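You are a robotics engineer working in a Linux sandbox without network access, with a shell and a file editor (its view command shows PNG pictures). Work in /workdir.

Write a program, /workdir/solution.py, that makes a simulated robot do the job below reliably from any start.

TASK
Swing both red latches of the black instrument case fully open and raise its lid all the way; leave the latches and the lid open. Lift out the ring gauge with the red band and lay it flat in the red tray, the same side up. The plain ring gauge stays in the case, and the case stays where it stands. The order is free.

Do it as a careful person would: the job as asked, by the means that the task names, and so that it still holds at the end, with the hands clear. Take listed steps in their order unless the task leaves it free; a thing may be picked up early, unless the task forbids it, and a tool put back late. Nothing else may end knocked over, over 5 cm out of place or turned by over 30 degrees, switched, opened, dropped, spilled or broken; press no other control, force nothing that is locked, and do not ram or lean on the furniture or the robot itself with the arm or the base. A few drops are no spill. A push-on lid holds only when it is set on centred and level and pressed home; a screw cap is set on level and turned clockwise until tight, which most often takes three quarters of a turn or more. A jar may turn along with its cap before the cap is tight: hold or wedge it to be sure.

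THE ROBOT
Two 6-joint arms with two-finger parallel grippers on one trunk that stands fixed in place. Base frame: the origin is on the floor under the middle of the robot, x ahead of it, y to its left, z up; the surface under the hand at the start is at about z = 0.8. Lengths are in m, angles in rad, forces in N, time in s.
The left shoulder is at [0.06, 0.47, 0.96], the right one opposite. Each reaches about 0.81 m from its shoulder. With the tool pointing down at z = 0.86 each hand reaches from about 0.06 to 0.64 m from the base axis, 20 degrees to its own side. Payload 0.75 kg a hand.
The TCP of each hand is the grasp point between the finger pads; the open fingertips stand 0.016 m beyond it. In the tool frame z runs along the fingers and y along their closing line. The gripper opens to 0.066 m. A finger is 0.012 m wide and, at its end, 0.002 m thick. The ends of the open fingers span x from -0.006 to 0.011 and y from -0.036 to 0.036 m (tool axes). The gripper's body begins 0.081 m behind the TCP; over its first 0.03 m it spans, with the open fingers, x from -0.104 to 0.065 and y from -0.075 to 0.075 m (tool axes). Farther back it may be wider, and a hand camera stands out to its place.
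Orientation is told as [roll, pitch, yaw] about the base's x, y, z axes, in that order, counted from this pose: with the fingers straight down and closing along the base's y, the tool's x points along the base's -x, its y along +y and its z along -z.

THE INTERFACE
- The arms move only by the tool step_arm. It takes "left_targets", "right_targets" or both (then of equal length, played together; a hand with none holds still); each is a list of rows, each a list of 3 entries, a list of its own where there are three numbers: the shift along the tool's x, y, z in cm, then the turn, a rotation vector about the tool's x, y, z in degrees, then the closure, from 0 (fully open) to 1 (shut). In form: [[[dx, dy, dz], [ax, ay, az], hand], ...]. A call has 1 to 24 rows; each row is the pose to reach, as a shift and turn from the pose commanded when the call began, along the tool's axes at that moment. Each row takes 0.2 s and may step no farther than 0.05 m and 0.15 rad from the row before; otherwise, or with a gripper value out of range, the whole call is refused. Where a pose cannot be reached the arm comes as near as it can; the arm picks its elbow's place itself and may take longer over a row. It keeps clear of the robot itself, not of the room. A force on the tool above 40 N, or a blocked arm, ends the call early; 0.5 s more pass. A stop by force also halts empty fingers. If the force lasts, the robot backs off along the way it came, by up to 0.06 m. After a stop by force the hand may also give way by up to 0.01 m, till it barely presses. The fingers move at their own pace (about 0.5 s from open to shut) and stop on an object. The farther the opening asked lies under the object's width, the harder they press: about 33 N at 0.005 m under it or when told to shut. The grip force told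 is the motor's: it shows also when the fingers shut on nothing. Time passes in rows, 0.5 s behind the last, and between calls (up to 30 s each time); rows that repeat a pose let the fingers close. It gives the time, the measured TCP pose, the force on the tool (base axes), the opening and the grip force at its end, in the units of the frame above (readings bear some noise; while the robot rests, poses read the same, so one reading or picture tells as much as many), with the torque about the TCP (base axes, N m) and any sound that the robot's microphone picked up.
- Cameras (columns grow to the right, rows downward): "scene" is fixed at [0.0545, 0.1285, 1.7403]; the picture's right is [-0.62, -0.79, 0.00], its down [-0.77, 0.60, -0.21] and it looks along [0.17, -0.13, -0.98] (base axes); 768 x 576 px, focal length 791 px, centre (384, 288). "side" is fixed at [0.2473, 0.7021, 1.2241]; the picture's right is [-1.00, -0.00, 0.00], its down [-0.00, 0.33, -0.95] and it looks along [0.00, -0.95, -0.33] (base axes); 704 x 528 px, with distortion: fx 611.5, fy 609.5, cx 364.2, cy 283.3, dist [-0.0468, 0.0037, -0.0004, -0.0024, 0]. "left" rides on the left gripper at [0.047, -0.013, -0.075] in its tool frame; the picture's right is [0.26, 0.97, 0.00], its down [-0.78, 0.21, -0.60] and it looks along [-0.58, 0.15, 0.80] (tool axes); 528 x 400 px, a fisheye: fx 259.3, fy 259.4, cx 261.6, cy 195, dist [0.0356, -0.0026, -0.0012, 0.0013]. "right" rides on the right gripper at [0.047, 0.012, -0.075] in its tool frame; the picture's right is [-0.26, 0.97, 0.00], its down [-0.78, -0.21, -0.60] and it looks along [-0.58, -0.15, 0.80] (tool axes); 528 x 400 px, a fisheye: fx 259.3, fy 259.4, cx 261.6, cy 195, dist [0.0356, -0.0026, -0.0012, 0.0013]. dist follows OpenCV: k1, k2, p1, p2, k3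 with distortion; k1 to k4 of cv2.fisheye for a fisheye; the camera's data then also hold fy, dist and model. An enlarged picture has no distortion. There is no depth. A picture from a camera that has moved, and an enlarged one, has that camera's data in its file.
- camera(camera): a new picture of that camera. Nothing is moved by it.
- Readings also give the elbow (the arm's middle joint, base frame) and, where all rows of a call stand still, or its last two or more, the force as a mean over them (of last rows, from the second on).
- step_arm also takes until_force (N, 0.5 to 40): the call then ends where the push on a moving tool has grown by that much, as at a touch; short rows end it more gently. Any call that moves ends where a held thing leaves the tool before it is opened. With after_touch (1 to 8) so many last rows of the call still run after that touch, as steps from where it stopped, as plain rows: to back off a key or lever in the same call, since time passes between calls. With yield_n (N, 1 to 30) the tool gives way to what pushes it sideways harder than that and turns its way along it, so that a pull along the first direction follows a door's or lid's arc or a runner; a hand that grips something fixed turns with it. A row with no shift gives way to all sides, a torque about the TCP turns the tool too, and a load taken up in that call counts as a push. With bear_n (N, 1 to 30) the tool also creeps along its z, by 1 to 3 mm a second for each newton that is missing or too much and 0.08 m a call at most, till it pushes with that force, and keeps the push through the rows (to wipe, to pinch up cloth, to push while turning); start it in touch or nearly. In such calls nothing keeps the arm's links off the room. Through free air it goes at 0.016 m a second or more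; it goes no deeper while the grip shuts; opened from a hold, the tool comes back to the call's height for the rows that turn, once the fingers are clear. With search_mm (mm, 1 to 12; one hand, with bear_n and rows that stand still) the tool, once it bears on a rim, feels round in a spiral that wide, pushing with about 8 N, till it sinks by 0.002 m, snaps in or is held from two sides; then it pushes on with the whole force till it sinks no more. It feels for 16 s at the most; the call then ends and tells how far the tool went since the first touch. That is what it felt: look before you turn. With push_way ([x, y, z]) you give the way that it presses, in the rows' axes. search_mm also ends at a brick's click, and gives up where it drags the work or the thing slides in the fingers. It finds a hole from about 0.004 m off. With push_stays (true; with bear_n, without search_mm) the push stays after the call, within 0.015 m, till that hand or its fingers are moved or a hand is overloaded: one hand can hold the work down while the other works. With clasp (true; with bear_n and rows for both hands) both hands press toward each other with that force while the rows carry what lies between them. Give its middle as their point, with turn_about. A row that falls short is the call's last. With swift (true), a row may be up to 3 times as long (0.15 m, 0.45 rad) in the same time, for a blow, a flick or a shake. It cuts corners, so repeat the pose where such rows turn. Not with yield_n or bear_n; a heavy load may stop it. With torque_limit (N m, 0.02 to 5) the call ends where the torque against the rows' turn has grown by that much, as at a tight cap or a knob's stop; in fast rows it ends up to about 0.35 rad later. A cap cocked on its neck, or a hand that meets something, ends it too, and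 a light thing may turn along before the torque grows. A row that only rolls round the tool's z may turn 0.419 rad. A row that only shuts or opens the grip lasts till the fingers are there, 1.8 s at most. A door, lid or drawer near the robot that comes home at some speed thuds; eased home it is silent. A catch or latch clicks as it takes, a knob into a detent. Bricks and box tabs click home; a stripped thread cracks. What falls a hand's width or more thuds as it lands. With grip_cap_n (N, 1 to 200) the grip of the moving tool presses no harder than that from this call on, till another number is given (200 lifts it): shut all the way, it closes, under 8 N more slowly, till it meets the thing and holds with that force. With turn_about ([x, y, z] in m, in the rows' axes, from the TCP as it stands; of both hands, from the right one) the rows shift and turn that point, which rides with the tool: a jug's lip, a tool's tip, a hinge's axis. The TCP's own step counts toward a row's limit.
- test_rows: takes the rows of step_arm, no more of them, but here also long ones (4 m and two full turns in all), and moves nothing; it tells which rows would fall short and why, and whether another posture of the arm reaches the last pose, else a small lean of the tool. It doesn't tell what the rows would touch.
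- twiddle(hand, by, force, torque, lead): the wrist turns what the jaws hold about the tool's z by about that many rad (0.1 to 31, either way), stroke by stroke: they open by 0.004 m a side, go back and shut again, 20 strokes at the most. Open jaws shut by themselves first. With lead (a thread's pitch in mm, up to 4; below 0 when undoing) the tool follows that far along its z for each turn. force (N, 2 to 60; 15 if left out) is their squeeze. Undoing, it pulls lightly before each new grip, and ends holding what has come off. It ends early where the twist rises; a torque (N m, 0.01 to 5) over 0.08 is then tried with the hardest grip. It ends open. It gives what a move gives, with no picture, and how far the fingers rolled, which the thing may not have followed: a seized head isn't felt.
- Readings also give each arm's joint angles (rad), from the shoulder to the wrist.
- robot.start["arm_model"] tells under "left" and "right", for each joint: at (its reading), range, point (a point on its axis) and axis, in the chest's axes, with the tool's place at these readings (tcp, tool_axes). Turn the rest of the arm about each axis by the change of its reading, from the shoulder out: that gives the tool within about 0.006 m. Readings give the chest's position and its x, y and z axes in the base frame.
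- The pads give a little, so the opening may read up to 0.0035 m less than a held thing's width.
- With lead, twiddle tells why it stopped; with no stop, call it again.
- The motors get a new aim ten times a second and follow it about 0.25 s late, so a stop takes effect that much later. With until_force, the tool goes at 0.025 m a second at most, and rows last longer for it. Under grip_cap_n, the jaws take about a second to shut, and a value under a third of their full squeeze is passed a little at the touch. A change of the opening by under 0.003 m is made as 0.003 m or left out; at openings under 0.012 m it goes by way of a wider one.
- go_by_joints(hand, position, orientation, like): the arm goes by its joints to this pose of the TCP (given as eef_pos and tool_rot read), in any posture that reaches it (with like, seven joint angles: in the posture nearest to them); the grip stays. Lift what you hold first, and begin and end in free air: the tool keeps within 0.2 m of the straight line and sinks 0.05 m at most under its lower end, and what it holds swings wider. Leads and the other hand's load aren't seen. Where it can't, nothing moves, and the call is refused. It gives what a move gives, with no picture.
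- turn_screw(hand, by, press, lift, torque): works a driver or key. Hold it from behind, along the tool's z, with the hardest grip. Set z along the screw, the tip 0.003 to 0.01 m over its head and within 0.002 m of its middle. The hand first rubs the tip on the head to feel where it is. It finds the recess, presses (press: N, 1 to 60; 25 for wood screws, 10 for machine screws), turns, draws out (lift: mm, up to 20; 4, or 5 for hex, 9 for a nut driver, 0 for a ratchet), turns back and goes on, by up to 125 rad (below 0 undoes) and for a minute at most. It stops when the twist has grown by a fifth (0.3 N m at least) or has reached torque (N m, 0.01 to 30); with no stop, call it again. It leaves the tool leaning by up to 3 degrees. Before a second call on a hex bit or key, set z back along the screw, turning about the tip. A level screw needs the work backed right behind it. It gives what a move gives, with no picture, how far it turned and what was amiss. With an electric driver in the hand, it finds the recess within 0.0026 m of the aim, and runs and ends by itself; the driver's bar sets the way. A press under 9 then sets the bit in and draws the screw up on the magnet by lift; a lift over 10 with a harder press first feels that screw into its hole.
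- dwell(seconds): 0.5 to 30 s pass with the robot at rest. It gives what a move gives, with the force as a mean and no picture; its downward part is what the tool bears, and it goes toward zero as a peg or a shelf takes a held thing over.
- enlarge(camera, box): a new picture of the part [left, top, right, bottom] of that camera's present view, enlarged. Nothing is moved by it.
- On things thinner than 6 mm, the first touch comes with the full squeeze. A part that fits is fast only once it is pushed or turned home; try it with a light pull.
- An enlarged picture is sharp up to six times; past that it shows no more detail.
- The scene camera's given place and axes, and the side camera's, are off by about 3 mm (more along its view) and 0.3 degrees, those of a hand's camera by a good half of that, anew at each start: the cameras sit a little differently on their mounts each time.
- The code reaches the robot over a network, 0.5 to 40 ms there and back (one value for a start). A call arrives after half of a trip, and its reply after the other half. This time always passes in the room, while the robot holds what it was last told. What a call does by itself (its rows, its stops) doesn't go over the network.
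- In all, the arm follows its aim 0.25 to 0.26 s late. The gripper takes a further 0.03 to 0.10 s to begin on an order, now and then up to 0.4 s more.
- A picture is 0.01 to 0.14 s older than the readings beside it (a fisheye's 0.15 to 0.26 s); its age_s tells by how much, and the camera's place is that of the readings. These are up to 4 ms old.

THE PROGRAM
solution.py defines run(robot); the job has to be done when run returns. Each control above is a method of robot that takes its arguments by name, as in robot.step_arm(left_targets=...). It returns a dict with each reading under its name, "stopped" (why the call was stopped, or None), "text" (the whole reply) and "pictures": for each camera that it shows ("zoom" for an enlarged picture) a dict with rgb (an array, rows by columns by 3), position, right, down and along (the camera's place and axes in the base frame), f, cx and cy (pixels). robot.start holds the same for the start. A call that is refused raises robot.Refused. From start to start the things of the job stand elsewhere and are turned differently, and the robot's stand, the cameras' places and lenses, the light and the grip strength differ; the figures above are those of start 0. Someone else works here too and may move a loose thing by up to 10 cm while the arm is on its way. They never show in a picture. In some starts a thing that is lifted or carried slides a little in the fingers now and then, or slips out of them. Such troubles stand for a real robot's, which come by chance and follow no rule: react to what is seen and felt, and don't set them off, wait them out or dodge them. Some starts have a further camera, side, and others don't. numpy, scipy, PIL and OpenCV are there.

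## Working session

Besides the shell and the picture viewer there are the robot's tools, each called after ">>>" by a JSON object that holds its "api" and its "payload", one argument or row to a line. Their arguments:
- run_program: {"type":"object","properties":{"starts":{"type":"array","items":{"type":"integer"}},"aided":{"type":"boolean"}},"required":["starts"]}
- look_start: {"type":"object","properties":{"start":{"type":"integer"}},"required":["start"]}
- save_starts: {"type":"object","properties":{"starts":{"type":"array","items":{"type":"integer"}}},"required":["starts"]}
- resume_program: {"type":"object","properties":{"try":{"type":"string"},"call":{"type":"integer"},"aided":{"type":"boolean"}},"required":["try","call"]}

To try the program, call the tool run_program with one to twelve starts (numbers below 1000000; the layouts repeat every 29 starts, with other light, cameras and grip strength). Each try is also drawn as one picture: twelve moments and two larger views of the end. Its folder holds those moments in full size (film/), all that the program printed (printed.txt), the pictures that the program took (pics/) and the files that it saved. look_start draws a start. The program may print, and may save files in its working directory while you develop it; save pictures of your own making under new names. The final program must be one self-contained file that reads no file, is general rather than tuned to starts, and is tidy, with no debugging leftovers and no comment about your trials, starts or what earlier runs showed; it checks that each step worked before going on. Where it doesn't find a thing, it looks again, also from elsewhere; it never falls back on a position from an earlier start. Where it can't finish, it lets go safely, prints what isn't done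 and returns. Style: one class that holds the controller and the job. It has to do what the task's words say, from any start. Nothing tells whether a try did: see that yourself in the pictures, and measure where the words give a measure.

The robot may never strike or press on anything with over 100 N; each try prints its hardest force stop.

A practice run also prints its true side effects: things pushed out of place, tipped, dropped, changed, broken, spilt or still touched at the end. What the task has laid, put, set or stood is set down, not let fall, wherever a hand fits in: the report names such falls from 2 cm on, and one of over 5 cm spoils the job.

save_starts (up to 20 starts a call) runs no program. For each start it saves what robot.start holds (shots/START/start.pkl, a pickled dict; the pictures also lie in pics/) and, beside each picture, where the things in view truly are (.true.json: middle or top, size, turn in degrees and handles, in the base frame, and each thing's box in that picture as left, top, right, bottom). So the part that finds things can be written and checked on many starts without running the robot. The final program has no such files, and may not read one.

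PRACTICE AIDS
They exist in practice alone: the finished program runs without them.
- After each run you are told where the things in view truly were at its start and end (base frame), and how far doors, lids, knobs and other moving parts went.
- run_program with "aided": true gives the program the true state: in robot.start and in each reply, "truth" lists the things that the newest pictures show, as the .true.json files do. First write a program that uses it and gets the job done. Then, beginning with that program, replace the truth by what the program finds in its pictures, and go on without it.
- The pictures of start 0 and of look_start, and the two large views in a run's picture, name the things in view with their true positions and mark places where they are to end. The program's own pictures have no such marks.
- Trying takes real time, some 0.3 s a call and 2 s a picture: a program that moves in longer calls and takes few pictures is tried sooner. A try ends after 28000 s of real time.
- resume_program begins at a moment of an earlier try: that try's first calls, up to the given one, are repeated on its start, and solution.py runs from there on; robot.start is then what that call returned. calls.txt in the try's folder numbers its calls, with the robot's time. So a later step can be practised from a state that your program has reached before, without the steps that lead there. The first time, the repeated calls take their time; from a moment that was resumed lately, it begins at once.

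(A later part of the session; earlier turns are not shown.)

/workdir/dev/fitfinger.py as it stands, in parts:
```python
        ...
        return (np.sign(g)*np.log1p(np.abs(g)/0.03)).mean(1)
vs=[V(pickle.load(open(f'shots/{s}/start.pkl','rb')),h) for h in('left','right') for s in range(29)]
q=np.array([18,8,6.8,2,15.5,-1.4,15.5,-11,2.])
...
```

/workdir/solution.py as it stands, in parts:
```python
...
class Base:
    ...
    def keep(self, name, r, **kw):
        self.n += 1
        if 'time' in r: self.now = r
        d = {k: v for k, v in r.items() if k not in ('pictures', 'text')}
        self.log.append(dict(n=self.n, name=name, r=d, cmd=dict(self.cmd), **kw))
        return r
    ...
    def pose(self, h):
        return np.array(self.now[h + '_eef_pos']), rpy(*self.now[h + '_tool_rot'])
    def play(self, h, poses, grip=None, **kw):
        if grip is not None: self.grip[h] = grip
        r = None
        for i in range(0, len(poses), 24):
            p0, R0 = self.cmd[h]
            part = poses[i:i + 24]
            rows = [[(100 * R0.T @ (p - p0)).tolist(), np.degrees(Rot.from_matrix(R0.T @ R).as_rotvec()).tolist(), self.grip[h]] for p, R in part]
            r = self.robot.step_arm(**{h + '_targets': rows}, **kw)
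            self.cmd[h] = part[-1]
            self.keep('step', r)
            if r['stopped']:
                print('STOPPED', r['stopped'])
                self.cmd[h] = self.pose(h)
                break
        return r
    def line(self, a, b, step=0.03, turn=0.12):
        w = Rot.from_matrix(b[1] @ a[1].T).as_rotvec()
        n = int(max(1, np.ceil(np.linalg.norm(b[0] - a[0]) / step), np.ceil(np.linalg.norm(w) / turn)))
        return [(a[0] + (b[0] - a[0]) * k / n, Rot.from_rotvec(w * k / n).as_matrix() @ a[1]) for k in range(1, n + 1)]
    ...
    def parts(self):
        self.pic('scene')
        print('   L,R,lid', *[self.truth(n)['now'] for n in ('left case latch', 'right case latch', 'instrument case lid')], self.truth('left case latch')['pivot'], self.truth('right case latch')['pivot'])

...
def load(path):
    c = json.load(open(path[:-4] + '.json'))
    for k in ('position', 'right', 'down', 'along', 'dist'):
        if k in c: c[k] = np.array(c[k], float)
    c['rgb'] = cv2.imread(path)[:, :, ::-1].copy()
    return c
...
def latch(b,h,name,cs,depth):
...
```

View /tmp/s.jpg

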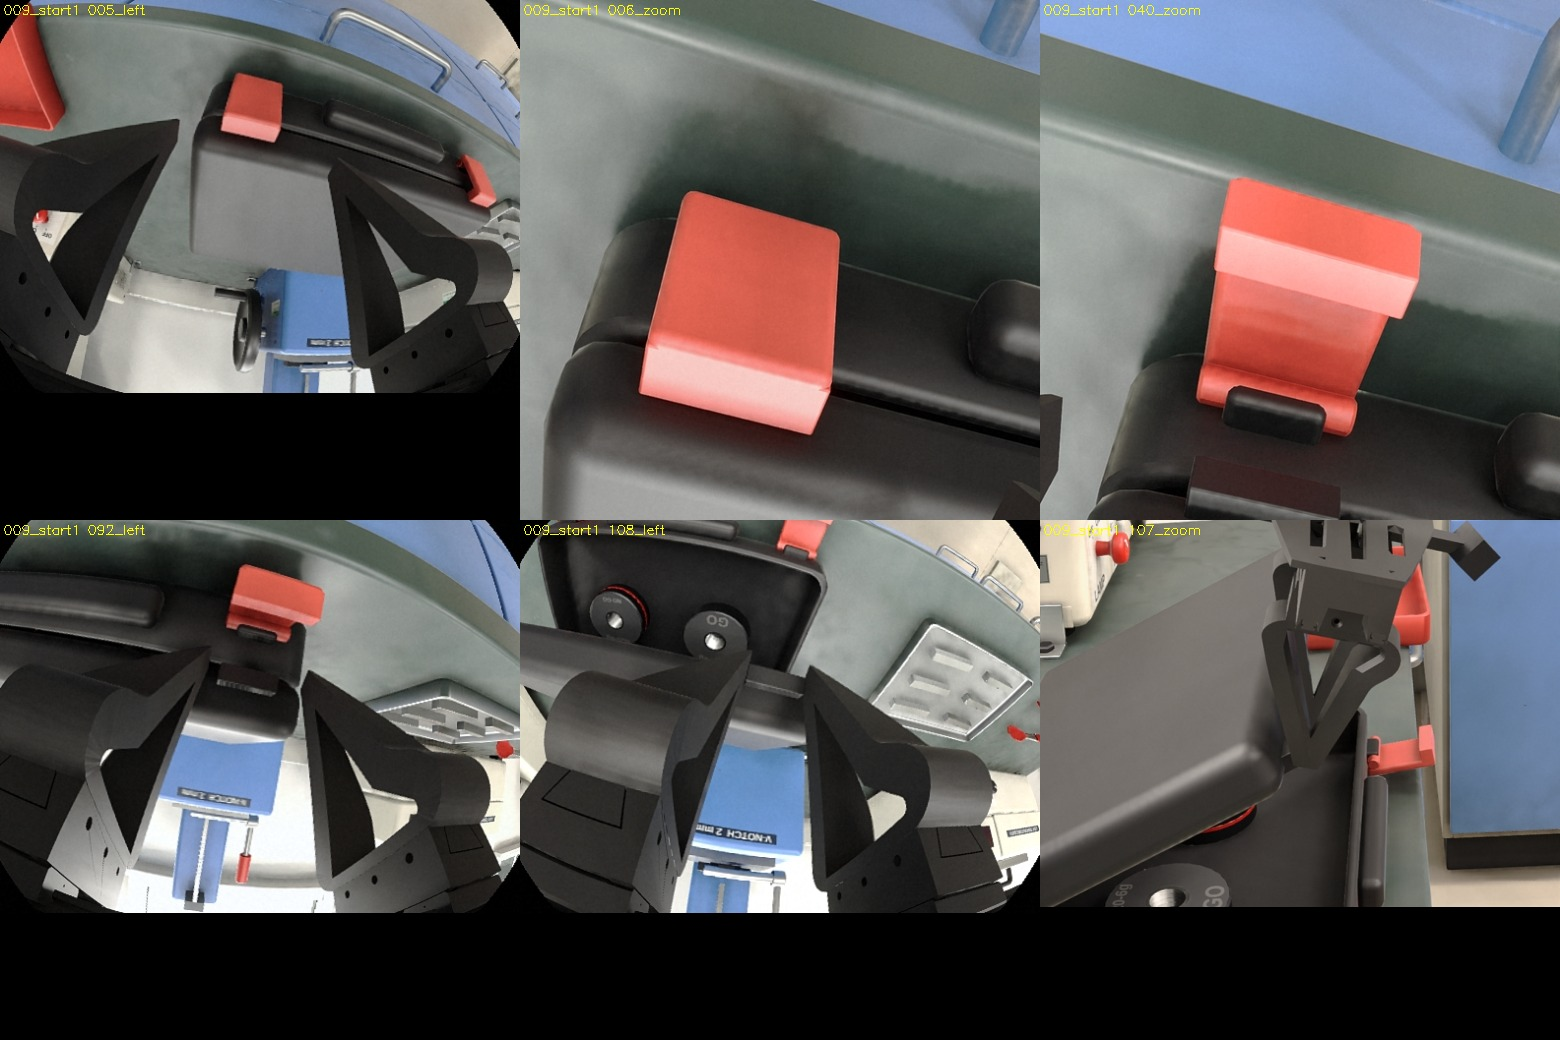

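```bash
mkdir -p /workdir/dev/old; cd /workdir; mv dev/e[1-5].py dev/old/; cat > dev/job.py <<'EOF'
"""Open the instrument case and move the red-banded ring gauge into the red tray."""
import itertools

import cv2
import numpy as np
from scipy.ndimage import map_coordinates
from scipy.optimize import least_squares, minimize
from scipy.spatial.transform import Rotation

MM = 0.001
UP = np.array([0.0, 0.0, 1.0])
HANDS = ("left", "right")
SIDE = {"left": 1, "right": -1}

# The robot. Points on the fingers are given in the tool's axes.
POINTING_DOWN = np.diag([-1.0, 1.0, -1.0])
ARM_REACH = 0.595
WRIST_TO_TCP = 0.2
NOSE = np.array([-1.6, 0, 16]) * MM
TIP = np.array([3, 0, 16]) * MM
PAD = np.array([3, 0, 9]) * MM
FINGER_EDGES = np.array([[[14.07, 11.09, -10], [7.66, 4.19, 15.88]],
                         [[7.66, 0, 15.88], [-1.64, 0, 16.02]],
                         [[-1.64, 0, 16.02], [-10.46, 2.3, -10]]]) * MM

# The case. Its axes: x from the latches to the hinge, y to the left, z up.
BENCH_Z = 0.8
PIVOT_Z = BENCH_Z + 0.019
LATCH_SPACING = 0.184
LATCH_WIDTH = 0.028
LATCH_OPEN = 80
KEEPER_WIDTH = 0.024
HINGE = np.array([184, 0, 17]) * MM
LID_OPEN = 100


class CaseJob:
    """Controller for the two arms and their cameras, and the job done with them."""

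    def __init__(self, robot):
        self.robot = robot
        self.now = robot.start
        self.aim = {hand: self.pose(hand) for hand in HANDS}
        self.closure = dict.fromkeys(HANDS, 0.0)
        self.finger_views = {hand: [] for hand in HANDS}
        self.finger_votes = dict.fromkeys(HANDS, 0.0)
        self.camera_error = {hand: np.zeros(3) for hand in HANDS}
        self.latch_shape = self.latch_points()
        self.pivot = {}
        self.latch_angle = dict.fromkeys(HANDS, 0.0)
        self.tilt = {}
        self.case_yaw = 0.0

    # ------------------------------------------------------------------ geometry

    @staticmethod
    def turn(axis, degrees):
        return Rotation.from_euler(axis, degrees, degrees=True).as_matrix()

    def tool(self, lean, yaw):
        """Tool axes with the fingers leaning forward from straight down, heading along yaw."""
        return self.turn("z", yaw) @ self.turn("y", -lean) @ POINTING_DOWN

    def case_axes(self, pitch=0.0):
        return self.turn("z", self.case_yaw) @ self.turn("y", pitch)

    def stretch(self, hand, position, axes):
        """Distance from shoulder to wrist that a tool pose needs."""
        shoulder = np.add(self.now["chest position"], self.robot.start["arm_model"][hand]["point"][1])
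        return np.linalg.norm(position - WRIST_TO_TCP * axes[:, 2] - shoulder)

    def nearer_hand(self, point):
        return min(HANDS, key=lambda hand: self.stretch(hand, point, POINTING_DOWN))

    # ------------------------------------------------------------------ motion

    def pose(self, hand):
        axes = Rotation.from_euler("xyz", self.now[hand + "_tool_rot"]).as_matrix() @ POINTING_DOWN
        return np.array(self.now[hand + "_eef_pos"]), axes

    def width(self, hand):
        return self.now[hand + "_width"]

    def play(self, hand, poses):
        """Run the hand through the poses; false if the robot stopped on the way."""
        for first in range(0, len(poses), 23):
            part = poses[first:first + 23]
            origin, frame = self.aim[hand]
            rows = [[(100 * frame.T @ (position - origin)).tolist(),
                     Rotation.from_matrix(frame.T @ axes).as_rotvec(degrees=True).tolist(),
                     self.closure[hand]] for position, axes in part + part[-1:]]
            self.now = self.robot.step_arm(**{hand + "_targets": rows})
            if self.now["stopped"]:
                self.aim[hand] = self.pose(hand)
                return False
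            self.aim[hand] = part[-1]
        return True

    def move(self, hand, position, axes, step=0.03):
        """Shift the hand's aim along a straight line."""
        origin, frame = self.aim[hand]
        spin = Rotation.from_matrix(axes @ frame.T).as_rotvec()
        count = int(max(np.linalg.norm(position - origin) / step, np.linalg.norm(spin) / 0.12)) + 1
        return self.play(hand, [(origin + share * (position - origin),
                                 Rotation.from_rotvec(share * spin).as_matrix() @ frame)
                                for share in np.arange(1, count + 1) / count])

    def shift(self, hand, offset, step=0.015):
        position, axes = self.aim[hand]
        return self.move(hand, position + offset, axes, step)

    def settle(self, hand, position, axes, rounds=3, tolerance=1 * MM):
        """Bring the measured pose to the given one; the soft joints leave it off the aim."""
        for _ in range(rounds):
            here, frame = self.pose(hand)
            if np.linalg.norm(position - here) < tolerance:
                break
            spin = Rotation.from_matrix(axes @ frame.T).as_rotvec()
            aim, aim_axes = self.aim[hand]
            if not self.move(hand, aim + position - here,
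                             Rotation.from_rotvec(0.6 * spin).as_matrix() @ aim_axes, 0.015):
                return False
        return True

    def go(self, hand, position, axes, rounds=1):
        return self.move(hand, position, axes) and self.settle(hand, position, axes, rounds)

    def swing(self, hand, centre, degrees, step=4):
        """Turn the hand rigidly about the line through centre along the case's y."""
        position, axes = self.aim[hand]
        count = int(np.ceil(abs(degrees) / step))
        turns = [Rotation.from_rotvec(self.case_axes()[:, 1] * degrees * k / count, degrees=True).as_matrix()
                 for k in range(1, count + 1)]
        return self.play(hand, [(centre + turn @ (position - centre), turn @ axes) for turn in turns])

    def grip(self, hand, closure):
        self.closure[hand] = closure
        self.play(hand, [self.aim[hand]])
        return self.width(hand)

    def park(self, hand):
        """Draw the hand back over the gap in front of the bench, on its own side."""
        position, axes = self.aim[hand]
        rest = np.array([0.22, 0.42 * SIDE[hand], 1.1])
        if np.linalg.norm(position - rest) < 0.01:
            return
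        if position[2] < 1.0:
            self.move(hand, np.array([position[0] - 0.05, position[1], position[2] + 0.08]), axes)
        self.closure[hand] = 0.0
        self.move(hand, rest, self.tool(10, -20 * SIDE[hand]), 0.04)

    # ------------------------------------------------------------------ cameras

    @staticmethod
    def project(view, points):
        offsets = np.atleast_2d(points) - view["position"]
        x, y, z = offsets @ view["right"], offsets @ view["down"], offsets @ view["along"]
        if view.get("model") == "fisheye":
            radius = np.hypot(x, y) + 1e-12
            angle = np.arctan2(radius, z)
            scale = angle * np.polyval([*view["dist"][::-1], 1], angle ** 2) / radius
        else:
            scale = 1 / z
        return np.stack([view["cx"] + view["f"] * x * scale,
                         view["cy"] + view.get("fy", view["f"]) * y * scale], -1)

    @staticmethod
    def rays(view, pixels):
        flat = (np.atleast_2d(pixels) - [view["cx"], view["cy"]]) / [view["f"], view.get("fy", view["f"])]
        if view.get("model") == "fisheye":
            radius = np.linalg.norm(flat, axis=1) + 1e-12
            angle = radius
            for _ in range(8):
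                angle = radius / np.polyval([*view["dist"][::-1], 1], angle ** 2)
            local = np.c_[flat * (np.sin(angle) / radius)[:, None], np.cos(angle)]
        else:
            if "dist" in view:
                flat = cv2.undistortPoints(flat[:, None], np.eye(3), np.array(view["dist"]))[:, 0]
            local = np.c_[flat, np.ones(len(flat))]
        world = local @ np.array([view["right"], view["down"], view["along"]])
        return world / np.linalg.norm(world, axis=1, keepdims=True)

    def on_level(self, view, pixels, z):
        """Where the pixels' rays meet the level plane at height z."""
        rays = self.rays(view, pixels)
        return view["position"] + rays * ((z - view["position"][2]) / np.minimum(rays[:, 2:], -1e-3))

    def corrected(self, camera, picture):
        view = dict(picture, position=np.array(picture["position"], float))
        if camera in HANDS:
            view["position"] -= self.pose(camera)[1] @ self.camera_error[camera]
        return view

    def look(self, camera, calibrate=False):
        picture = self.robot.camera(camera=camera)["pictures"][camera]
        if calibrate:
            self.calibrate(camera, picture)
        return self.corrected(camera, picture)

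    def enlarge(self, camera, view, point, half):
        """An enlarged picture round the point, which the given view shows."""
        rows, columns = view["rgb"].shape[:2]
        u, v = np.clip(self.project(view, point)[0], half, [columns - half, rows - half]).astype(int).tolist()
        reply = self.robot.enlarge(camera=camera, box=[u - half, v - half, u + half, v + half])
        return self.corrected(camera, reply["pictures"]["zoom"])

    def calibrate(self, hand, picture):
        """Find how the hand's camera sits on its mount from the finger edges that it sees."""
        position, axes = self.pose(hand)
        points, along, sides = [], [], []
        for side, (start, end) in itertools.product((-1, 1), FINGER_EDGES):
            for share in np.linspace(0.12, 0.9, 14 if abs(end[2] - start[2]) > 0.01 else 8):
                point = start + share * (end - start) + [0, self.width(hand) / 2, 0]
                points.append(position + axes @ (point * [1, side, 1]))
                along.append(axes @ ((end - start) * [1, side, 1]))
                sides.append([side])
        points = np.array(points)
        way = self.project(picture, points + 0.03 * np.array(along)) - self.project(picture, points)
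        normal = way[:, ::-1] * [-1, 1] * sides / np.linalg.norm(way, axis=1, keepdims=True)
        grey = cv2.GaussianBlur(picture["rgb"].mean(2, dtype=np.float32), (0, 0), 0.8)
        slopes = np.gradient(grey)[::-1]

        def score(errors):
            moved = points + (np.atleast_2d(errors) * MM @ axes.T)[:, None]
            where = self.project(picture, moved.reshape(-1, 3)).T[::-1]
            edge = sum(map_coordinates(slope, where, order=1).reshape(-1, len(points)) * part
                       for slope, part in zip(slopes, normal.T))
            return (np.sign(edge) * np.log1p(np.abs(edge) / 3.6)).mean(1)

        grid = np.array(list(itertools.product(range(-7, 8), repeat=3)), float)
        self.finger_views[hand].append(score)
        self.finger_votes[hand] = self.finger_votes[hand] + score(grid)
        best = grid[np.argmax(self.finger_votes[hand])]
        fit = minimize(lambda error: -sum(view(error)[0] for view in self.finger_views[hand]), best,
                       method="Nelder-Mead",
                       options=dict(xatol=0.03, fatol=1e-3, initial_simplex=best + 0.6 * np.eye(4, 3)))
        self.camera_error[hand] = fit.x * MM

    def lookouts(self):
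        """Pictures of the bench from one place after another, with the arms out of the way."""
        for hand in HANDS:
            self.park(hand)
        yield self.look("scene")
        for y, hand in itertools.product((0.2, 0.0), HANDS):
            self.move(hand, np.array([0.22, y * SIDE[hand], 1.03]), self.tool(0, 0))
            view = self.look(hand)
            self.park(hand)
            yield view

    @staticmethod
    def redness(view):
        image = cv2.GaussianBlur(view["rgb"].astype(np.float32), (0, 0), 0.7)
        excess = image[..., 0] - image[..., 1:].max(2)
        return excess, (excess > 35) & (excess > 0.3 * image[..., 0])

    def red_patches(self, view, least):
        """Outlines of the red patches with at least so many pixels, the largest first."""
        excess, mask = self.redness(view)
        count, labels, stats, _ = cv2.connectedComponentsWithStats(mask.astype(np.uint8))
        outlines = []
        for label in sorted(range(1, count), key=lambda label: -stats[label, 4]):
            x, y, wide, high, area = stats[label]
            if area < least:
                break
            corner = np.maximum([x - 4, y - 4], 0)
            window = np.s_[corner[1]:y + high + 4, corner[0]:x + wide + 4]
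            patch = labels[window] == label
            values = excess[window] * cv2.dilate(patch.astype(np.uint8), np.ones((5, 5)))
            fine = cv2.resize(values, None, fx=4, fy=4) > 0.5 * np.median(values[patch])
            contours, _ = cv2.findContours(fine.astype(np.uint8), cv2.RETR_EXTERNAL, cv2.CHAIN_APPROX_SIMPLE)
            outlines.append((max(contours, key=cv2.contourArea)[:, 0] + 0.5) / 4 - 0.5 + corner)
        return outlines

    def silhouette(self, view, outline):
        """A function telling by how many pixels a body's points stand out beyond the outline, all round."""
        rays = self.rays(view, outline)
        middle = rays.mean(0) / np.linalg.norm(rays.mean(0))
        across = np.cross(view["down"], middle)
        across /= np.linalg.norm(across)
        frame = np.stack([across, np.cross(middle, across), middle], 1)
        angles = np.linspace(0, 2 * np.pi, 48, endpoint=False)
        ways = np.stack([np.cos(angles), np.sin(angles)])

        def extent(directions):
            local = directions @ frame
            return (local[:, :2] / local[:, 2:] @ ways).max(0) * view["f"]

        seen = extent(rays)
        return lambda points: extent(points - view["position"]) - seen

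    # ------------------------------------------------------------------ the case

    @staticmethod
    def latch_points():
        """Points that span a shut latch (plate, hook and pin), from its pivot."""
        ball = np.array([way for way in itertools.product((-1, 0, 1), repeat=3) if any(way)], float)
        ball /= np.linalg.norm(ball, axis=1, keepdims=True)
        plate = np.array(list(itertools.product((-5.9, -5.3), (-11.9, 11.9), (-1.3, 32.4))))
        hook = list(itertools.product((-5.9, 4), (-13.9, 13.9), (27.3, 34.3)))
        pin = [(3.3 * np.cos(angle), y, 3.3 * np.sin(angle))
               for angle in np.arange(12) * np.pi / 6 for y in (-13.5, 13.5)]
        return np.vstack([(plate[:, None] + 2.1 * ball).reshape(-1, 3), hook, pin]) * MM

    def latch_middle(self, side):
        """The middle of a latch as it now stands, from its pivot."""
        return self.case_axes(-self.latch_angle[side]) @ np.array([-3, 0, 18]) * MM

    def latch_pair(self, view):
        """The pivots of the two latch-sized red patches that stand as a case's latches do."""
        spots = []
        for outline in self.red_patches(view, 25):
            spot = {}
            for side in HANDS:
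                middle = self.latch_middle(side)
                flat = self.on_level(view, outline, PIVOT_Z + middle[2])
                spot[side] = (flat.min(0) + flat.max(0)) / 2 - middle
            if 0.018 < np.ptp(flat, axis=0).max() < 0.08:
                spots.append(spot)
        best, least = None, 16
        for left, right in itertools.permutations(spots, 2):
            span = left["left"] - right["right"]
            yaw = np.degrees(np.arctan2(-span[0], span[1]))
            cost = ((np.linalg.norm(span) - LATCH_SPACING) / 0.005) ** 2 + (yaw / 11) ** 2
            if cost < least:
                best, least = ({"left": left["left"], "right": right["right"]}, yaw), cost
        return best

    def find_case(self):
        for view in self.lookouts():
            pair = self.latch_pair(view)
            if pair:
                self.pivot, self.case_yaw = pair
                return
        raise RuntimeError("the case was not found")

    def fit_latch(self, view, side):
        """Pivot, axes and apparent angle of the latch in a close view, or None."""
        patches = self.red_patches(view, 3000)
        if not patches:
            return None
        expected = self.project(view, self.pivot[side] + self.latch_middle(side))
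        misfit = self.silhouette(view, min(patches, key=lambda patch: np.linalg.norm(patch.mean(0) - expected)))

        def place(x):
            axes = self.case_axes() @ self.turn("xz", x[3:5]) @ self.turn("y", -x[5])
            return self.pivot[side] + x[:3] * MM, axes

        def residuals(x):
            pivot, axes = place(x)
            return np.r_[misfit(self.latch_shape @ axes.T + pivot) / 0.4, x[:3] / 20, x[3:5] / 2.5]

        fit = min((least_squares(residuals, [0, 0, 0, 0, 0, angle], loss="soft_l1") for angle in (0, 40, 80)),
                  key=lambda fit: fit.cost)
        if 0.4 * np.sqrt(np.mean(fit.fun[:48] ** 2)) > 2.5:
            return None
        return *place(fit.x), fit.x[5]

    def sight_latch(self, hand, side, calibrate=False):
        """Measure a latch with the hand's camera; gives its axes and apparent angle, or None."""
        view = self.look(hand, calibrate)
        found = self.fit_latch(self.enlarge(hand, view, self.pivot[side] + self.latch_middle(side), 75), side)
        if found is None or np.linalg.norm(found[0] - self.pivot[side]) > 0.03:
            return None
        self.pivot[side] = found[0]
        return found[1:]

    def hover_latch(self, hand, side, lean=22):
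        """Stand over a latch and measure it; look for the case anew if it is not there."""
        for _ in range(3):
            axes = self.tool(lean, self.case_yaw)
            self.closure[hand] = 0.0
            self.go(hand, self.pivot[side] + self.case_axes() @ [-0.01, 0, 0.06] - axes @ NOSE, axes)
            seen = self.sight_latch(hand, side, calibrate=True)
            if seen:
                tilt = self.tilt.setdefault(side, float(np.clip(seen[1], -7, 7)))
                self.latch_angle[side] = seen[1] - tilt
                return seen[0]
            self.find_case()
        raise RuntimeError(f"the {side} latch could not be made out")

    def pinch(self, hand, side, latch_axes, spot, lean, thickness):
        """Close the fingers on both sides of a spot, given in the axes of the shut latch."""
        self.closure[hand] = 0.25
        axes = self.tool(lean, self.case_yaw)
        for standoff, rounds in (([-0.008, 0, 0.014], 1), ([0, 0, 0], 4)):
            target = self.pivot[side] + latch_axes @ spot + self.case_axes() @ standoff - axes @ NOSE
            if not (self.move(hand, self.aim[hand][0] + target - self.pose(hand)[0], axes, 0.015)
                    and self.settle(hand, target, axes, rounds)):
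                return False
            if any(standoff) and not self.sight_latch(hand, side):
                return False
        return abs(self.grip(hand, 1.0) - thickness) < 4 * MM

    def let_go(self, hand):
        self.grip(hand, 0.0)
        self.shift(hand, -0.03 * self.aim[hand][1][:, 2])

    def pull_latch(self, hand, side, latch_axes):
        """Pry the latch off its catch, with the lid's edge as a fulcrum, and swing it half open."""
        angle = self.latch_angle[side]
        if self.pinch(hand, side, latch_axes, np.array([2, 0, 23]) * MM, 22, LATCH_WIDTH):
            if angle > 5 or self.swing(hand, self.pivot[side] + 0.036 * UP, 24):
                self.swing(hand, self.pivot[side], -40 + max(angle - 8, 0), 5)
        self.let_go(hand)

    def press_latch(self, hand, side, latch_axes):
        """Press the half-open latch down to its stop with the shut fingertips."""
        axes = self.tool(15, self.case_yaw)
        hook = np.array([4, 0, 31]) * MM
        path = [self.pivot[side] + latch_axes @ self.turn("y", -angle) @ hook - axes @ TIP
                for angle in np.linspace(0, LATCH_OPEN - self.latch_angle[side], 6)]
        self.grip(hand, 0.97)
        if self.go(hand, path[0] + 0.008 * UP, axes, 2):
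            lag = self.aim[hand][0] - path[0] - 0.008 * UP
            path += [path[-1] - depth * UP for depth in (0.004, 0.008, 0.012)]
            self.play(hand, [(point + lag, axes) for point in path])
        self.shift(hand, 0.05 * UP)

    def open_latch(self, side):
        hand = self.nearer_hand(self.pivot[side])
        self.park(self.other(hand))
        for _ in range(7):
            latch_axes = self.hover_latch(hand, side)
            if self.latch_angle[side] > LATCH_OPEN - 2:
                return
            if self.latch_angle[side] < 33:
                self.pull_latch(hand, side, latch_axes)
            else:
                self.press_latch(hand, side, latch_axes)
        raise RuntimeError(f"the {side} latch is not fully open")

    @staticmethod
    def other(hand):
        return HANDS[hand == "left"]

    # ------------------------------------------------------------------ the lid

    def lift_lid(self, hand, side):
        """Lift the lid by the keeper behind a latch; its hinge then holds it."""
        latch_axes = self.hover_latch(hand, side) @ self.turn("y", self.latch_angle[side])
        held = self.pinch(hand, side, latch_axes, np.array([4, 0, 23]) * MM, 45, KEEPER_WIDTH)
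        if held:
            held = self.swing(hand, self.pivot[side] + self.case_axes() @ HINGE, 36, 3)
            held = held and self.width(hand) > KEEPER_WIDTH - 4 * MM
        self.grip(hand, 0.0)
        self.shift(hand, self.case_axes() @ [-0.05, 0, 0.01])
        return held

    def push_lid(self, hand, side, start):
        """Put the shut fingertips under the lid's rim and push it over to its stop."""
        hinge = self.pivot[side] + self.case_axes() @ (HINGE - [0, SIDE[side] * 0.035, 0])
        axes = self.tool(72, self.case_yaw)

        def spot(angle, radius, depth):
            return hinge + self.case_axes(angle) @ [-radius, 0, depth] - axes @ NOSE

        self.closure[hand] = 0.97
        self.go(hand, spot(start, 0.215, -0.025), axes)
        self.move(hand, spot(start, 0.158, -0.025), axes, 0.015)
        self.play(hand, [(spot(start + share * (LID_OPEN - start), 0.156, -0.01 + share * 0.034), axes)
                         for share in np.linspace(0, 1, 20)])
        for _ in range(4):
            self.shift(hand, self.case_axes(LID_OPEN) @ [0, 0, 0.005])
        self.shift(hand, self.case_axes() @ [-0.1, 0, 0.02])

    def raise_lid(self):
        hand = self.nearer_hand((self.pivot["left"] + self.pivot["right"]) / 2)
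        self.park(self.other(hand))
        if self.lift_lid(hand, hand):
            self.push_lid(hand, hand, 32)

    # ------------------------------------------------------------------ the job

    def run(self):
        for hand in HANDS:
            self.calibrate(hand, self.robot.start["pictures"][hand])
        self.find_case()
        last = self.nearer_hand((self.pivot["left"] + self.pivot["right"]) / 2)
        self.open_latch(self.other(last))
        self.open_latch(last)
        self.raise_lid()
        self.experiment()

    def experiment(self):
        for hand in HANDS:
            self.park(hand)
        view = self.look("scene")
        centre = (self.pivot["left"] + self.pivot["right"]) / 2 + self.case_axes() @ [0.094, 0, -0.005]
        self.enlarge("scene", view, centre + [0.04, 0, 0.08], 150)
        hand = self.nearer_hand(centre)
        axes = self.tool(30, 0)
        self.go(hand, centre + [-0.05, 0, 0.1], axes)
        self.look(hand)
        self.go(hand, centre + [-0.02, -0.05, 0.05], axes)
        view = self.look(hand)
        self.enlarge(hand, view, centre + [0, -0.05, 0], 90)
        self.park(hand)


def run(robot):
    CaseJob(robot).run()
EOF
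cat > dev/harness.py <<'EOF'


# ======================= dev harness (not part of the final program) =======================
import pickle, functools, traceback, sys
class _Spy:
    def __init__(s, robot):
        s.r = robot; s.start = robot.start; s.Refused = robot.Refused; s.log = []; s.T = {}; s.n = 0; s.f = open('dev.txt', 'w'); s.T0 = {}
        s.eat(robot.start); s.last = ''
    def eat(s, r):
        for t in r.get('truth', []) or []:
            s.T[t['name']] = t; s.T0.setdefault(t['name'], t)
    def tline(s):
        T, T0 = s.T, s.T0; o = []
        for n, k in (('left case latch', 'L'), ('right case latch', 'R')):
            if n in T:
                d = np.round((np.array(T[n]['pivot']) - T0[n]['pivot']) * 1000).astype(int)
                o.append(f"{k}{T[n]['now']:.0f}({d[0]},{d[1]},{d[2]})")
        if 'instrument case lid' in T: o.append(f"lid{T['instrument case lid']['now']:.1f}")
        for n, k in (('red-banded ring gauge', 'ring'), ('scrap tray', 'tray')):
            if n in T and (k == 'ring' and T.get('instrument case lid', {}).get('now', 0) > 90 or T[n]['centre'] != T0[n]['centre']): o.append(f"{k}{T[n]['centre']}t{T[n].get('tilt')}".replace(' ', ''))
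        return ' '.join(o)
    def say(s, *a):
        print(s.n, *a, file=s.f, flush=True)
    def __getattr__(s, name):
        f = getattr(s.r, name)
        def g(**kw):
            r = f(**kw); s.n += 1; s.eat(r)
            s.log.append(dict(n=s.n, name=name, kw=kw, r={k: v for k, v in r.items() if k not in ('pictures', 'text', 'truth')}, T=dict(s.T)))
            if name == 'step_arm':
                h = 'left' if 'left_targets' in kw else 'right'
                s.say('   .', h[0], len(kw[h + '_targets']), np.round(np.array(r[h + '_eef_pos']) * 1000, 1).tolist(), np.round(np.degrees(r[h + '_tool_rot']), 1).tolist(), 'F', np.round(r[h + '_force']).astype(int).tolist(), 'w', r[h + '_width'], s.tline(), *[v for k, v in r.items() if 'sound' in k or 'heard' in k])
                if r['stopped']: s.say('STOPPED', r['stopped'])
            return r
        return g
def _fmt(x):
    if isinstance(x, np.ndarray): return str(np.round(x * 1000, 1).tolist()) if x.size <= 3 else ('M' + str(np.round(Rotation.from_matrix(x).as_euler('yxz', degrees=True), 1).tolist()) if x.shape == (3, 3) else 'A')
    if isinstance(x, (tuple, list)): return '(' + ','.join(map(_fmt, x)) + ')'
    if isinstance(x, dict): return '' if 'rgb' in x else '{' + ','.join(map(_fmt, x.values())) + '}'
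    if isinstance(x, float): return f'{x:.3f}'
    return str(x)
_WATCH = 'find_case fit_latch hover_latch pinch pull_latch press_latch lift_lid push_lid calibrate lid_angle fit_ring find_ring find_tray fit_tray take_ring set_down carry ring_in_tray grasp_plan relay_spot'.split()
def _wrap(name):
    f = getattr(CaseJob, name)
    @functools.wraps(f)
    def g(self, *a, **k):
        r = f(self, *a, **k); s = self.robot
        extra = {'find_case': lambda: (self.pivot, self.case_yaw), 'calibrate': lambda: self.camera_error[a[0]], 'hover_latch': lambda: self.latch_angle[a[1]]}.get(name, lambda: '')()
        s.say(name, *[x for x in a if isinstance(x, str)], '->', _fmt(r).replace(' ', ''), _fmt(extra).replace(' ', ''), '|', s.tline())
        return r
    setattr(CaseJob, name, g)
for _n in _WATCH:
    if hasattr(CaseJob, _n): _wrap(_n)
def run(robot):
    spy = _Spy(robot)
    try: CaseJob(spy).run()
    except Exception: spy.say('EXC', traceback.format_exc()); print('EXC', traceback.format_exc()[-300:])
    pickle.dump(spy.log, open('log.pkl', 'wb'))
EOF
cat > dev/mk.sh <<'EOF'
cd /workdir; cat dev/job.py dev/harness.py > solution.py; python3 -c "import solution"
EOF
sh dev/mk.sh
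cat > dev/t_find.py <<'EOF'
import sys,pickle,json,glob,numpy as np,time
sys.path.insert(0,'dev'); from job import *
class R: pass
def truth(s):
    T={}
    for f in glob.glob(f'shots/{s}/pics/*.true.json'):
        for t in json.load(open(f))['things']: T[t['name']]=t
    return T
if __name__=='__main__':
  for s in range(29):
    r=R(); r.start=pickle.load(open(f'shots/{s}/start.pkl','rb')); j=CaseJob(r); T=truth(s); o=[]
    for cam in ('scene','left','right'):
        p=j.latch_pair(j.corrected(cam,r.start['pictures'][cam]))
        o.append('-' if not p else str([np.round((p[0][k]-T[k+' case latch']['pivot'])[:2]*1000).astype(int).tolist() for k in HANDS]+[round(p[1])]).replace(' ',''))
    t=time.time()
    for h in HANDS: j.calibrate(h,r.start['pictures'][h]); o.append(str(np.round(j.camera_error[h]*1000,1).tolist()).replace(' ',''))
    print(s,*o)
EOF
python3 dev/t_find.py
```

```text
0 [[-3,-2],[-2,-3],0] [[-7,-9],[-5,-13],1] [[7,-36],[14,-25],2] [-1.2,0.7,-0.1] [0.1,-2.7,-0.9]
1 [[-2,9],[-3,6],0] [[11,8],[14,7],1] [[-3,1],[-10,0],-2] [-1.5,-0.2,-0.1] [-0.3,-1.3,3.3]
2 [[-3,-1],[-4,-1],0] [[8,15],[10,15],0] - [-1.9,-0.9,-0.2] [0.0,-1.2,1.8]
3 [[-5,7],[-5,6],0] [[-1,-22],[-29,-20],-9] [[-3,-4],[-4,-4],0] [-3.7,-1.2,3.0] [-2.2,-2.3,4.7]
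4 [[-2,1],[-2,0],0] [[11,14],[-2,16],-4] - [2.4,-0.5,-2.0] [-1.2,-0.1,1.7]
5 [[1,-5],[1,-7],0] [[2,6],[6,4],1] [[-35,37],[-26,22],2] [2.1,-1.1,-4.0] [1.9,1.5,-1.7]
6 [[-1,4],[-2,3],0] [[-13,22],[-4,21],3] [[3,18],[1,13],0] [0.7,0.0,-2.5] [0.9,1.0,0.1]
7 [[5,0],[5,0],0] [[1,9],[9,12],3] [[-20,-18],[-16,-16],1] [-0.2,0.6,2.2] [1.1,0.2,-2.5]
8 [[-6,8],[-6,6],0] [[-1,22],[-4,30],-1] - [1.4,0.4,-3.2] [0.1,-2.5,-1.1]
9 [[-2,5],[-1,1],0] [[1,-3],[6,-6],2] [[1,-31],[3,-23],1] [1.0,3.0,-0.5] [3.0,2.0,1.4]
10 [[-1,-4],[-2,-3],0] [[21,4],[13,1],-2] [[1,6],[-4,5],-2] [0.8,-0.9,-1.9] [0.7,3.7,-2.8]
11 [[3,-1],[3,-4],0] - - [2.7,-0.9,-4.1] [-0.4,0.5,4.6]
12 [[-1,0],[-1,-2],0] - [[-2,6],[0,5],1] [1.6,-0.1,-3.5] [0.2,2.1,-1.6]
13 [[2,4],[2,3],0] [[-16,-20],[-16,-29],0] - [-1.4,0.3,-0.1] [-0.9,-0.5,0.8]
14 [[-4,4],[-4,1],0] [[-5,6],[-9,7],-1] - [0.4,2.8,2.8] [1.5,-0.0,2.2]
15 [[1,-6],[0,-6],0] [[-5,-1],[-12,-3],-2] [[19,5],[9,5],-3] [-1.8,2.6,-1.1] [-1.9,-0.5,0.4]
16 [[0,-1],[-1,-3],0] [[7,-15],[16,-19],3] [[13,6],[17,6],1] [-1.0,-0.4,-0.2] [-0.9,-1.3,2.0]
17 [[1,2],[0,3],0] [[-24,-8],[-26,-11],-1] [[11,-28],[11,-17],0] [0.3,-1.3,-0.4] [1.6,1.1,-0.3]
18 [[-5,1],[-6,-1],0] [[-9,-11],[-14,-13],-2] [[-25,-7],[-23,-5],1] [-3.4,-0.9,1.5] [-0.6,1.5,-0.7]
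19 [[-1,11],[0,10],0] [[-16,-4],[-7,-6],3] [[23,-47],[13,-35],-3] [-0.8,-0.7,-1.7] [-0.6,0.1,-0.4]
20 [[-3,0],[-4,-3],0] [[-14,4],[-21,2],-2] [[27,6],[9,4],-5] [2.7,-0.1,-1.4] [1.0,0.7,-1.5]
21 [[-5,4],[-5,4],0] [[-9,-22],[-8,-28],0] - [-1.5,0.4,0.5] [0.3,1.5,1.1]
22 [[0,7],[0,3],0] [[-11,-17],[-17,-19],-2] [[17,-12],[23,-11],2] [-0.8,-0.4,2.3] [0.6,-2.3,-1.0]
23 [[1,-4],[1,-8],0] [[21,-7],[4,-6],-5] [[-28,10],[-23,7],1] [1.2,-0.0,0.1] [0.9,2.6,-0.5]
24 [[-8,4],[-7,-2],0] [[-3,25],[-12,31],-3] [[-3,27],[-15,20],-4] [-0.0,1.3,-0.7] [-1.4,0.3,2.7]
25 [[-1,2],[0,1],0] - [[-16,-6],[-11,-6],1] [0.9,-2.7,-2.1] [-2.4,-0.8,3.2]
26 [[2,3],[3,1],0] [[0,-3],[-6,-1],-2] [[8,-19],[-1,-12],-3] [1.7,0.0,0.0] [-1.5,0.9,3.1]
27 [[-3,6],[-3,6],0] [[25,24],[21,32],-1] [[-6,2],[-6,2],0] [0.5,-1.8,-1.4] [0.1,0.8,-2.4]
28 [[-1,0],[0,-3],0] [[-17,-14],[-20,-22],-1] [[14,-13],[6,-9],-3] [0.4,1.6,1.0] [-1.4,1.9,2.0]
```

>>> {"api": "run_program", "payload": {
  "starts": [0,11,19],
  "aided": true
}}

```text
start 0: the program ran to its end; ended at 134 s after 128 calls; force stops 0; side effects: extenso case was pushed out of place; extenso case lid was not taken as far as it goes; picture: runs/010_start0/film.png
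truly, at the start (base frame, m): left case latch middle [0.291, 0.204, 0.836], turned to 0.0 degrees (shut 0.0, open 80.0); right case latch middle [0.291, 0.02, 0.836], turned to 0.0 degrees (shut 0.0, open 80.0); instrument case lid middle [0.39, 0.112, 0.85], turned to -0.0 degrees (shut 0.0, open 100.0); scrap tray middle [0.379, -0.199, 0.812], turned -120.0 degrees; thread ring gauge middle [0.39, 0.162, 0.814], turned -88.0 degrees; instrument case middle [0.383, 0.112, 0.818], turned -90.0 degrees; projector lamp switch middle [0.485, -0.2, 0.86], turned to -0.0 degrees (shut 0.0, open 70.0); notching machine clamp lever middle [0.64, 0.285, 1.023], turned to 0.0 degrees (shut 0.0, open 70.0); plain impact blank middle [0.35, 0.405, 0.809], turned -86.0 degrees; plain impact blank middle [0.39, 0.405, 0.809], turned -87.0 degrees; plain impact blank middle [0.43, 0.405, 0.809], turned -88.0 degrees; projector focus dial middle [0.485, -0.28, 0.86], turned to -0.0 degrees (shut 0.0, open 200.0); notching ram middle [0.693, 0.23, 1.163], slid to 0.0 (shut 0.0, open 0.12); steel specimen tray middle [0.39, 0.45, 0.808], turned -90.0 degrees; notched impact bar middle [0.35, 0.495, 0.809], turned -89.0 degrees; notched impact bar middle [0.39, 0.495, 0.809], turned -92.0 degrees
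truly, at the end (base frame, m): left case latch middle [0.222, 0.175, 0.836], turned to 0.0 degrees (shut 0.0, open 80.0); right case latch middle [0.22, -0.009, 0.836], turned to 0.0 degrees (shut 0.0, open 80.0); instrument case lid middle [0.319, 0.081, 0.85], turned to -0.0 degrees (shut 0.0, open 100.0); scrap tray middle [0.379, -0.199, 0.812], turned -120.0 degrees; instrument case middle [0.313, 0.082, 0.818], turned -91.0 degrees; thread ring gauge middle [0.321, 0.132, 0.814], turned -89.0 degrees; middle window bench drawer middle [0.441, 0.15, 0.666], slid to 0.0 (shut 0.0, open 0.38); projector lamp switch middle [0.485, -0.2, 0.86], turned to -0.0 degrees (shut 0.0, open 70.0); test order middle [0.41, -0.5, 0.8], its own corners [[0.298, -0.437, 0.801], [0.313, -0.585, 0.8], [0.522, -0.563, 0.8], [0.507, -0.415, 0.8]], 100% lying open; projector focus dial middle [0.485, -0.28, 0.86], turned to -0.0 degrees (shut 0.0, open 200.0); plain impact blank middle [0.35, 0.405, 0.809], turned -86.0 degrees; projector stage wheel middle [0.59, -0.519, 0.871], turned to 0.0 degrees (shut -360.0, open 360.0)
truly, parts that move: left case latch turns from 0 (shut) to 80 (open) degrees: 0 at the start, 0 to 0 on the way, 0 at the end; right case latch turns from 0 (shut) to 80 (open) degrees: 0 at the start, 0 to 2.4 on the way, 0 at the end; instrument case lid turns from 0 (shut) to 100 (open) degrees: -0 at the start, -0 to -0 on the way, -0 at the end; projector lamp switch turns from 0 (shut) to 70 (open) degrees: -0 at the start, -0 to -0 on the way, -0 at the end; notching machine clamp lever turns from 0 (shut) to 70 (open) degrees: 0 at the start, 0 to 0 on the way, 0 at the end; projector focus dial turns from 0 (shut) to 200 (open) degrees: -0 at the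 start, -0 to -0 on the way, -0 at the end; notching ram slides from 0 (shut) to 120 (open) mm: 0 at the start, 0 to 0 on the way, 0 at the end; cooling bath temperature dial turns from 0 (shut) to 120 (open) degrees: -0 at the start, -0 to -0 on the way, -0 at the end
EXC 
         ~~~~~~~~~~~~~~~~^^
  File "solution.py", line 479, in run
    self.open_latch(self.other(last))
    ~~~~~~~~~~~~~~~^^^^^^^^^^^^^^^^^^
  File "solution.py", line 430, in open_latch
    raise RuntimeError(f"the {side} latch is not fully open")
RuntimeError: the right latch is not fully open

start 11: the program ran to its end; ended at 172 s after 168 calls; force stops 0; side effects: extenso case lid was not taken as far as it goes; picture: runs/010_start11/film.png
truly, at the start (base frame, m): left case latch middle [0.449, 0.112, 0.836], turned to 0.0 degrees (shut 0.0, open 80.0); right case latch middle [0.449, -0.072, 0.836], turned to 0.0 degrees (shut 0.0, open 80.0); instrument case lid middle [0.548, 0.02, 0.85], turned to -0.0 degrees (shut 0.0, open 100.0); scrap tray middle [0.446, -0.217, 0.812], turned 72.0 degrees; thread ring gauge middle [0.548, 0.07, 0.814], turned -88.0 degrees; instrument case middle [0.541, 0.02, 0.818], turned -90.0 degrees; projector lamp switch middle [0.585, -0.2, 0.86], turned to -0.0 degrees (shut 0.0, open 70.0); projector focus dial middle [0.585, -0.28, 0.86], turned to -0.0 degrees (shut 0.0, open 200.0)
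truly, at the end (base frame, m): left case latch middle [0.402, 0.123, 0.836], turned to 0.0 degrees (shut 0.0, open 80.0); right case latch middle [0.387, -0.061, 0.817], turned to 80.0 degrees (shut 0.0, open 80.0); instrument case lid middle [0.5, 0.03, 0.85], turned to -0.0 degrees (shut 0.0, open 100.0); scrap tray middle [0.446, -0.217, 0.812], turned 72.0 degrees; thread ring gauge middle [0.502, 0.079, 0.814], turned -88.0 degrees; instrument case middle [0.493, 0.03, 0.818], turned -90.0 degrees; middle window bench drawer middle [0.541, 0.15, 0.666], slid to 0.0 (shut 0.0, open 0.38); plain impact blank middle [0.45, 0.405, 0.809], turned -86.0 degrees; plain impact blank middle [0.49, 0.405, 0.809], turned -87.0 degrees; plain impact blank middle [0.53, 0.405, 0.809], turned -88.0 degrees; steel specimen tray middle [0.49, 0.45, 0.808], turned -90.0 degrees; projector lamp switch middle [0.585, -0.2, 0.86], turned to -0.0 degrees (shut 0.0, open 70.0); notched impact bar middle [0.45, 0.495, 0.809], turned -89.0 degrees; notched impact bar middle [0.49, 0.495, 0.809], turned -92.0 degrees; notching machine wheel middle [0.76, 0.104, 0.923], turned to 0.0 degrees (shut 0.0, open 720.0); notched impact bar middle [0.53, 0.495, 0.809], turned -94.0 degrees
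truly, parts that move: left case latch turns from 0 (shut) to 80 (open) degrees: 0 at the start, 0 to 1.2 on the way, 0 at the end; right case latch turns from 0 (shut) to 80 (open) degrees: 0 at the start, 0 to 80 on the way, 80 at the end; instrument case lid turns from 0 (shut) to 100 (open) degrees: -0 at the start, -0 to -0 on the way, -0 at the end; projector lamp switch turns from 0 (shut) to 70 (open) degrees: -0 at the start, -0 to -0 on the way, -0 at the end; projector focus dial turns from 0 (shut) to 200 (open) degrees: -0 at the start, -0 to -0 on the way, -0 at the end; middle window bench drawer slides from 0 (shut) to 380 (open) mm: 0 at the start, 0 to 0 on the way, 0 at the end; notching machine wheel turns from 0 (shut) to 720 (open) degrees: 0 at the start, 0 to 0 on the way, 0 at the end; right window bench top drawer slides from 0 (shut) to 380 (open) mm: 0 at the start, 0 to 0 on the way, 0 at the end
EXC   try: CaseJob(spy).run()
         ~~~~~~~~~~~~~~~~^^
  File "solution.py", line 480, in run
    self.open_latch(last)
    ~~~~~~~~~~~~~~~^^^^^^
  File "solution.py", line 430, in open_latch
    raise RuntimeError(f"the {side} latch is not fully open")
RuntimeError: the left latch is not fully open

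start 19: the program ran to its end; ended at 128 s after 112 calls; force stops 0; side effects: extenso case was pushed out of place; picture: runs/010_start19/film.png
truly, at the start (base frame, m): left case latch middle [0.385, 0.112, 0.836], turned to 0.0 degrees (shut 0.0, open 80.0); right case latch middle [0.385, -0.072, 0.836], turned to 0.0 degrees (shut 0.0, open 80.0); instrument case lid middle [0.484, 0.02, 0.85], turned to -0.0 degrees (shut 0.0, open 100.0); red-banded ring gauge middle [0.484, -0.03, 0.814], turned -88.0 degrees; scrap tray middle [0.46, -0.285, 0.812], turned 132.0 degrees; projector lamp switch middle [0.535, -0.2, 0.86], turned to -0.0 degrees (shut 0.0, open 70.0); projector focus dial middle [0.535, -0.28, 0.86], turned to -0.0 degrees (shut 0.0, open 200.0); instrument case middle [0.477, 0.02, 0.818], turned -90.0 degrees; plain impact blank middle [0.4, 0.405, 0.809], turned -86.0 degrees
truly, at the end (base frame, m): left case latch middle [0.39, 0.052, 0.817], turned to 80.0 degrees (shut 0.0, open 80.0); right case latch middle [0.422, -0.129, 0.817], turned to 80.0 degrees (shut 0.0, open 80.0); instrument case lid middle [0.634, 0.002, 0.923], turned to 100.0 degrees (shut 0.0, open 100.0); red-banded ring gauge middle [0.525, -0.068, 0.814], turned -78.0 degrees; scrap tray middle [0.46, -0.285, 0.812], turned 132.0 degrees; plain impact blank middle [0.4, 0.405, 0.809], turned -86.0 degrees; notched impact bar middle [0.4, 0.495, 0.809], turned -89.0 degrees; plain impact blank middle [0.44, 0.405, 0.809], turned -87.0 degrees; steel specimen tray middle [0.44, 0.45, 0.808], turned -90.0 degrees; notched impact bar middle [0.44, 0.495, 0.809], turned -92.0 degrees; plain impact blank middle [0.48, 0.405, 0.809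], turned -88.0 degrees; notched impact bar middle [0.48, 0.495, 0.809], turned -94.0 degrees; test order middle [0.46, -0.5, 0.8], its own corners [[0.348, -0.437, 0.801], [0.363, -0.585, 0.8], [0.572, -0.563, 0.8], [0.557, -0.415, 0.8]], 100% lying open; projector focus dial middle [0.535, -0.28, 0.86], turned to -0.0 degrees (shut 0.0, open 200.0); cooling bath power switch middle [0.555, 0.56, 0.865], turned to -0.0 degrees (shut 0.0, open 70.0)
truly, parts that move: left case latch turns from 0 (shut) to 80 (open) degrees: 0 at the start, 0 to 80 on the way, 80 at the end; right case latch turns from 0 (shut) to 80 (open) degrees: 0 at the start, 0 to 80 on the way, 80 at the end; instrument case lid turns from 0 (shut) to 100 (open) degrees: -0 at the start, -0 to 100 on the way, 100 at the end; projector lamp switch turns from 0 (shut) to 70 (open) degrees: -0 at the start, -0 to -0 on the way, -0 at the end; projector focus dial turns from 0 (shut) to 200 (open) degrees: -0 at the start, -0 to -0 on the way, -0 at the end; cooling bath power switch turns from 0 (shut) to 70 (open) degrees: -0 at the start, -0 to -0 on the way, -0 at the end; middle window bench drawer slides from 0 (shut) to 380 (open) mm: 0 at the start, 0 to 0 on the way, 0 at the end; notching machine wheel turns from 0 (shut) to 720 (open) degrees: 0 at the start, 0 to 0.1 on the way, 0.1 at the end
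```

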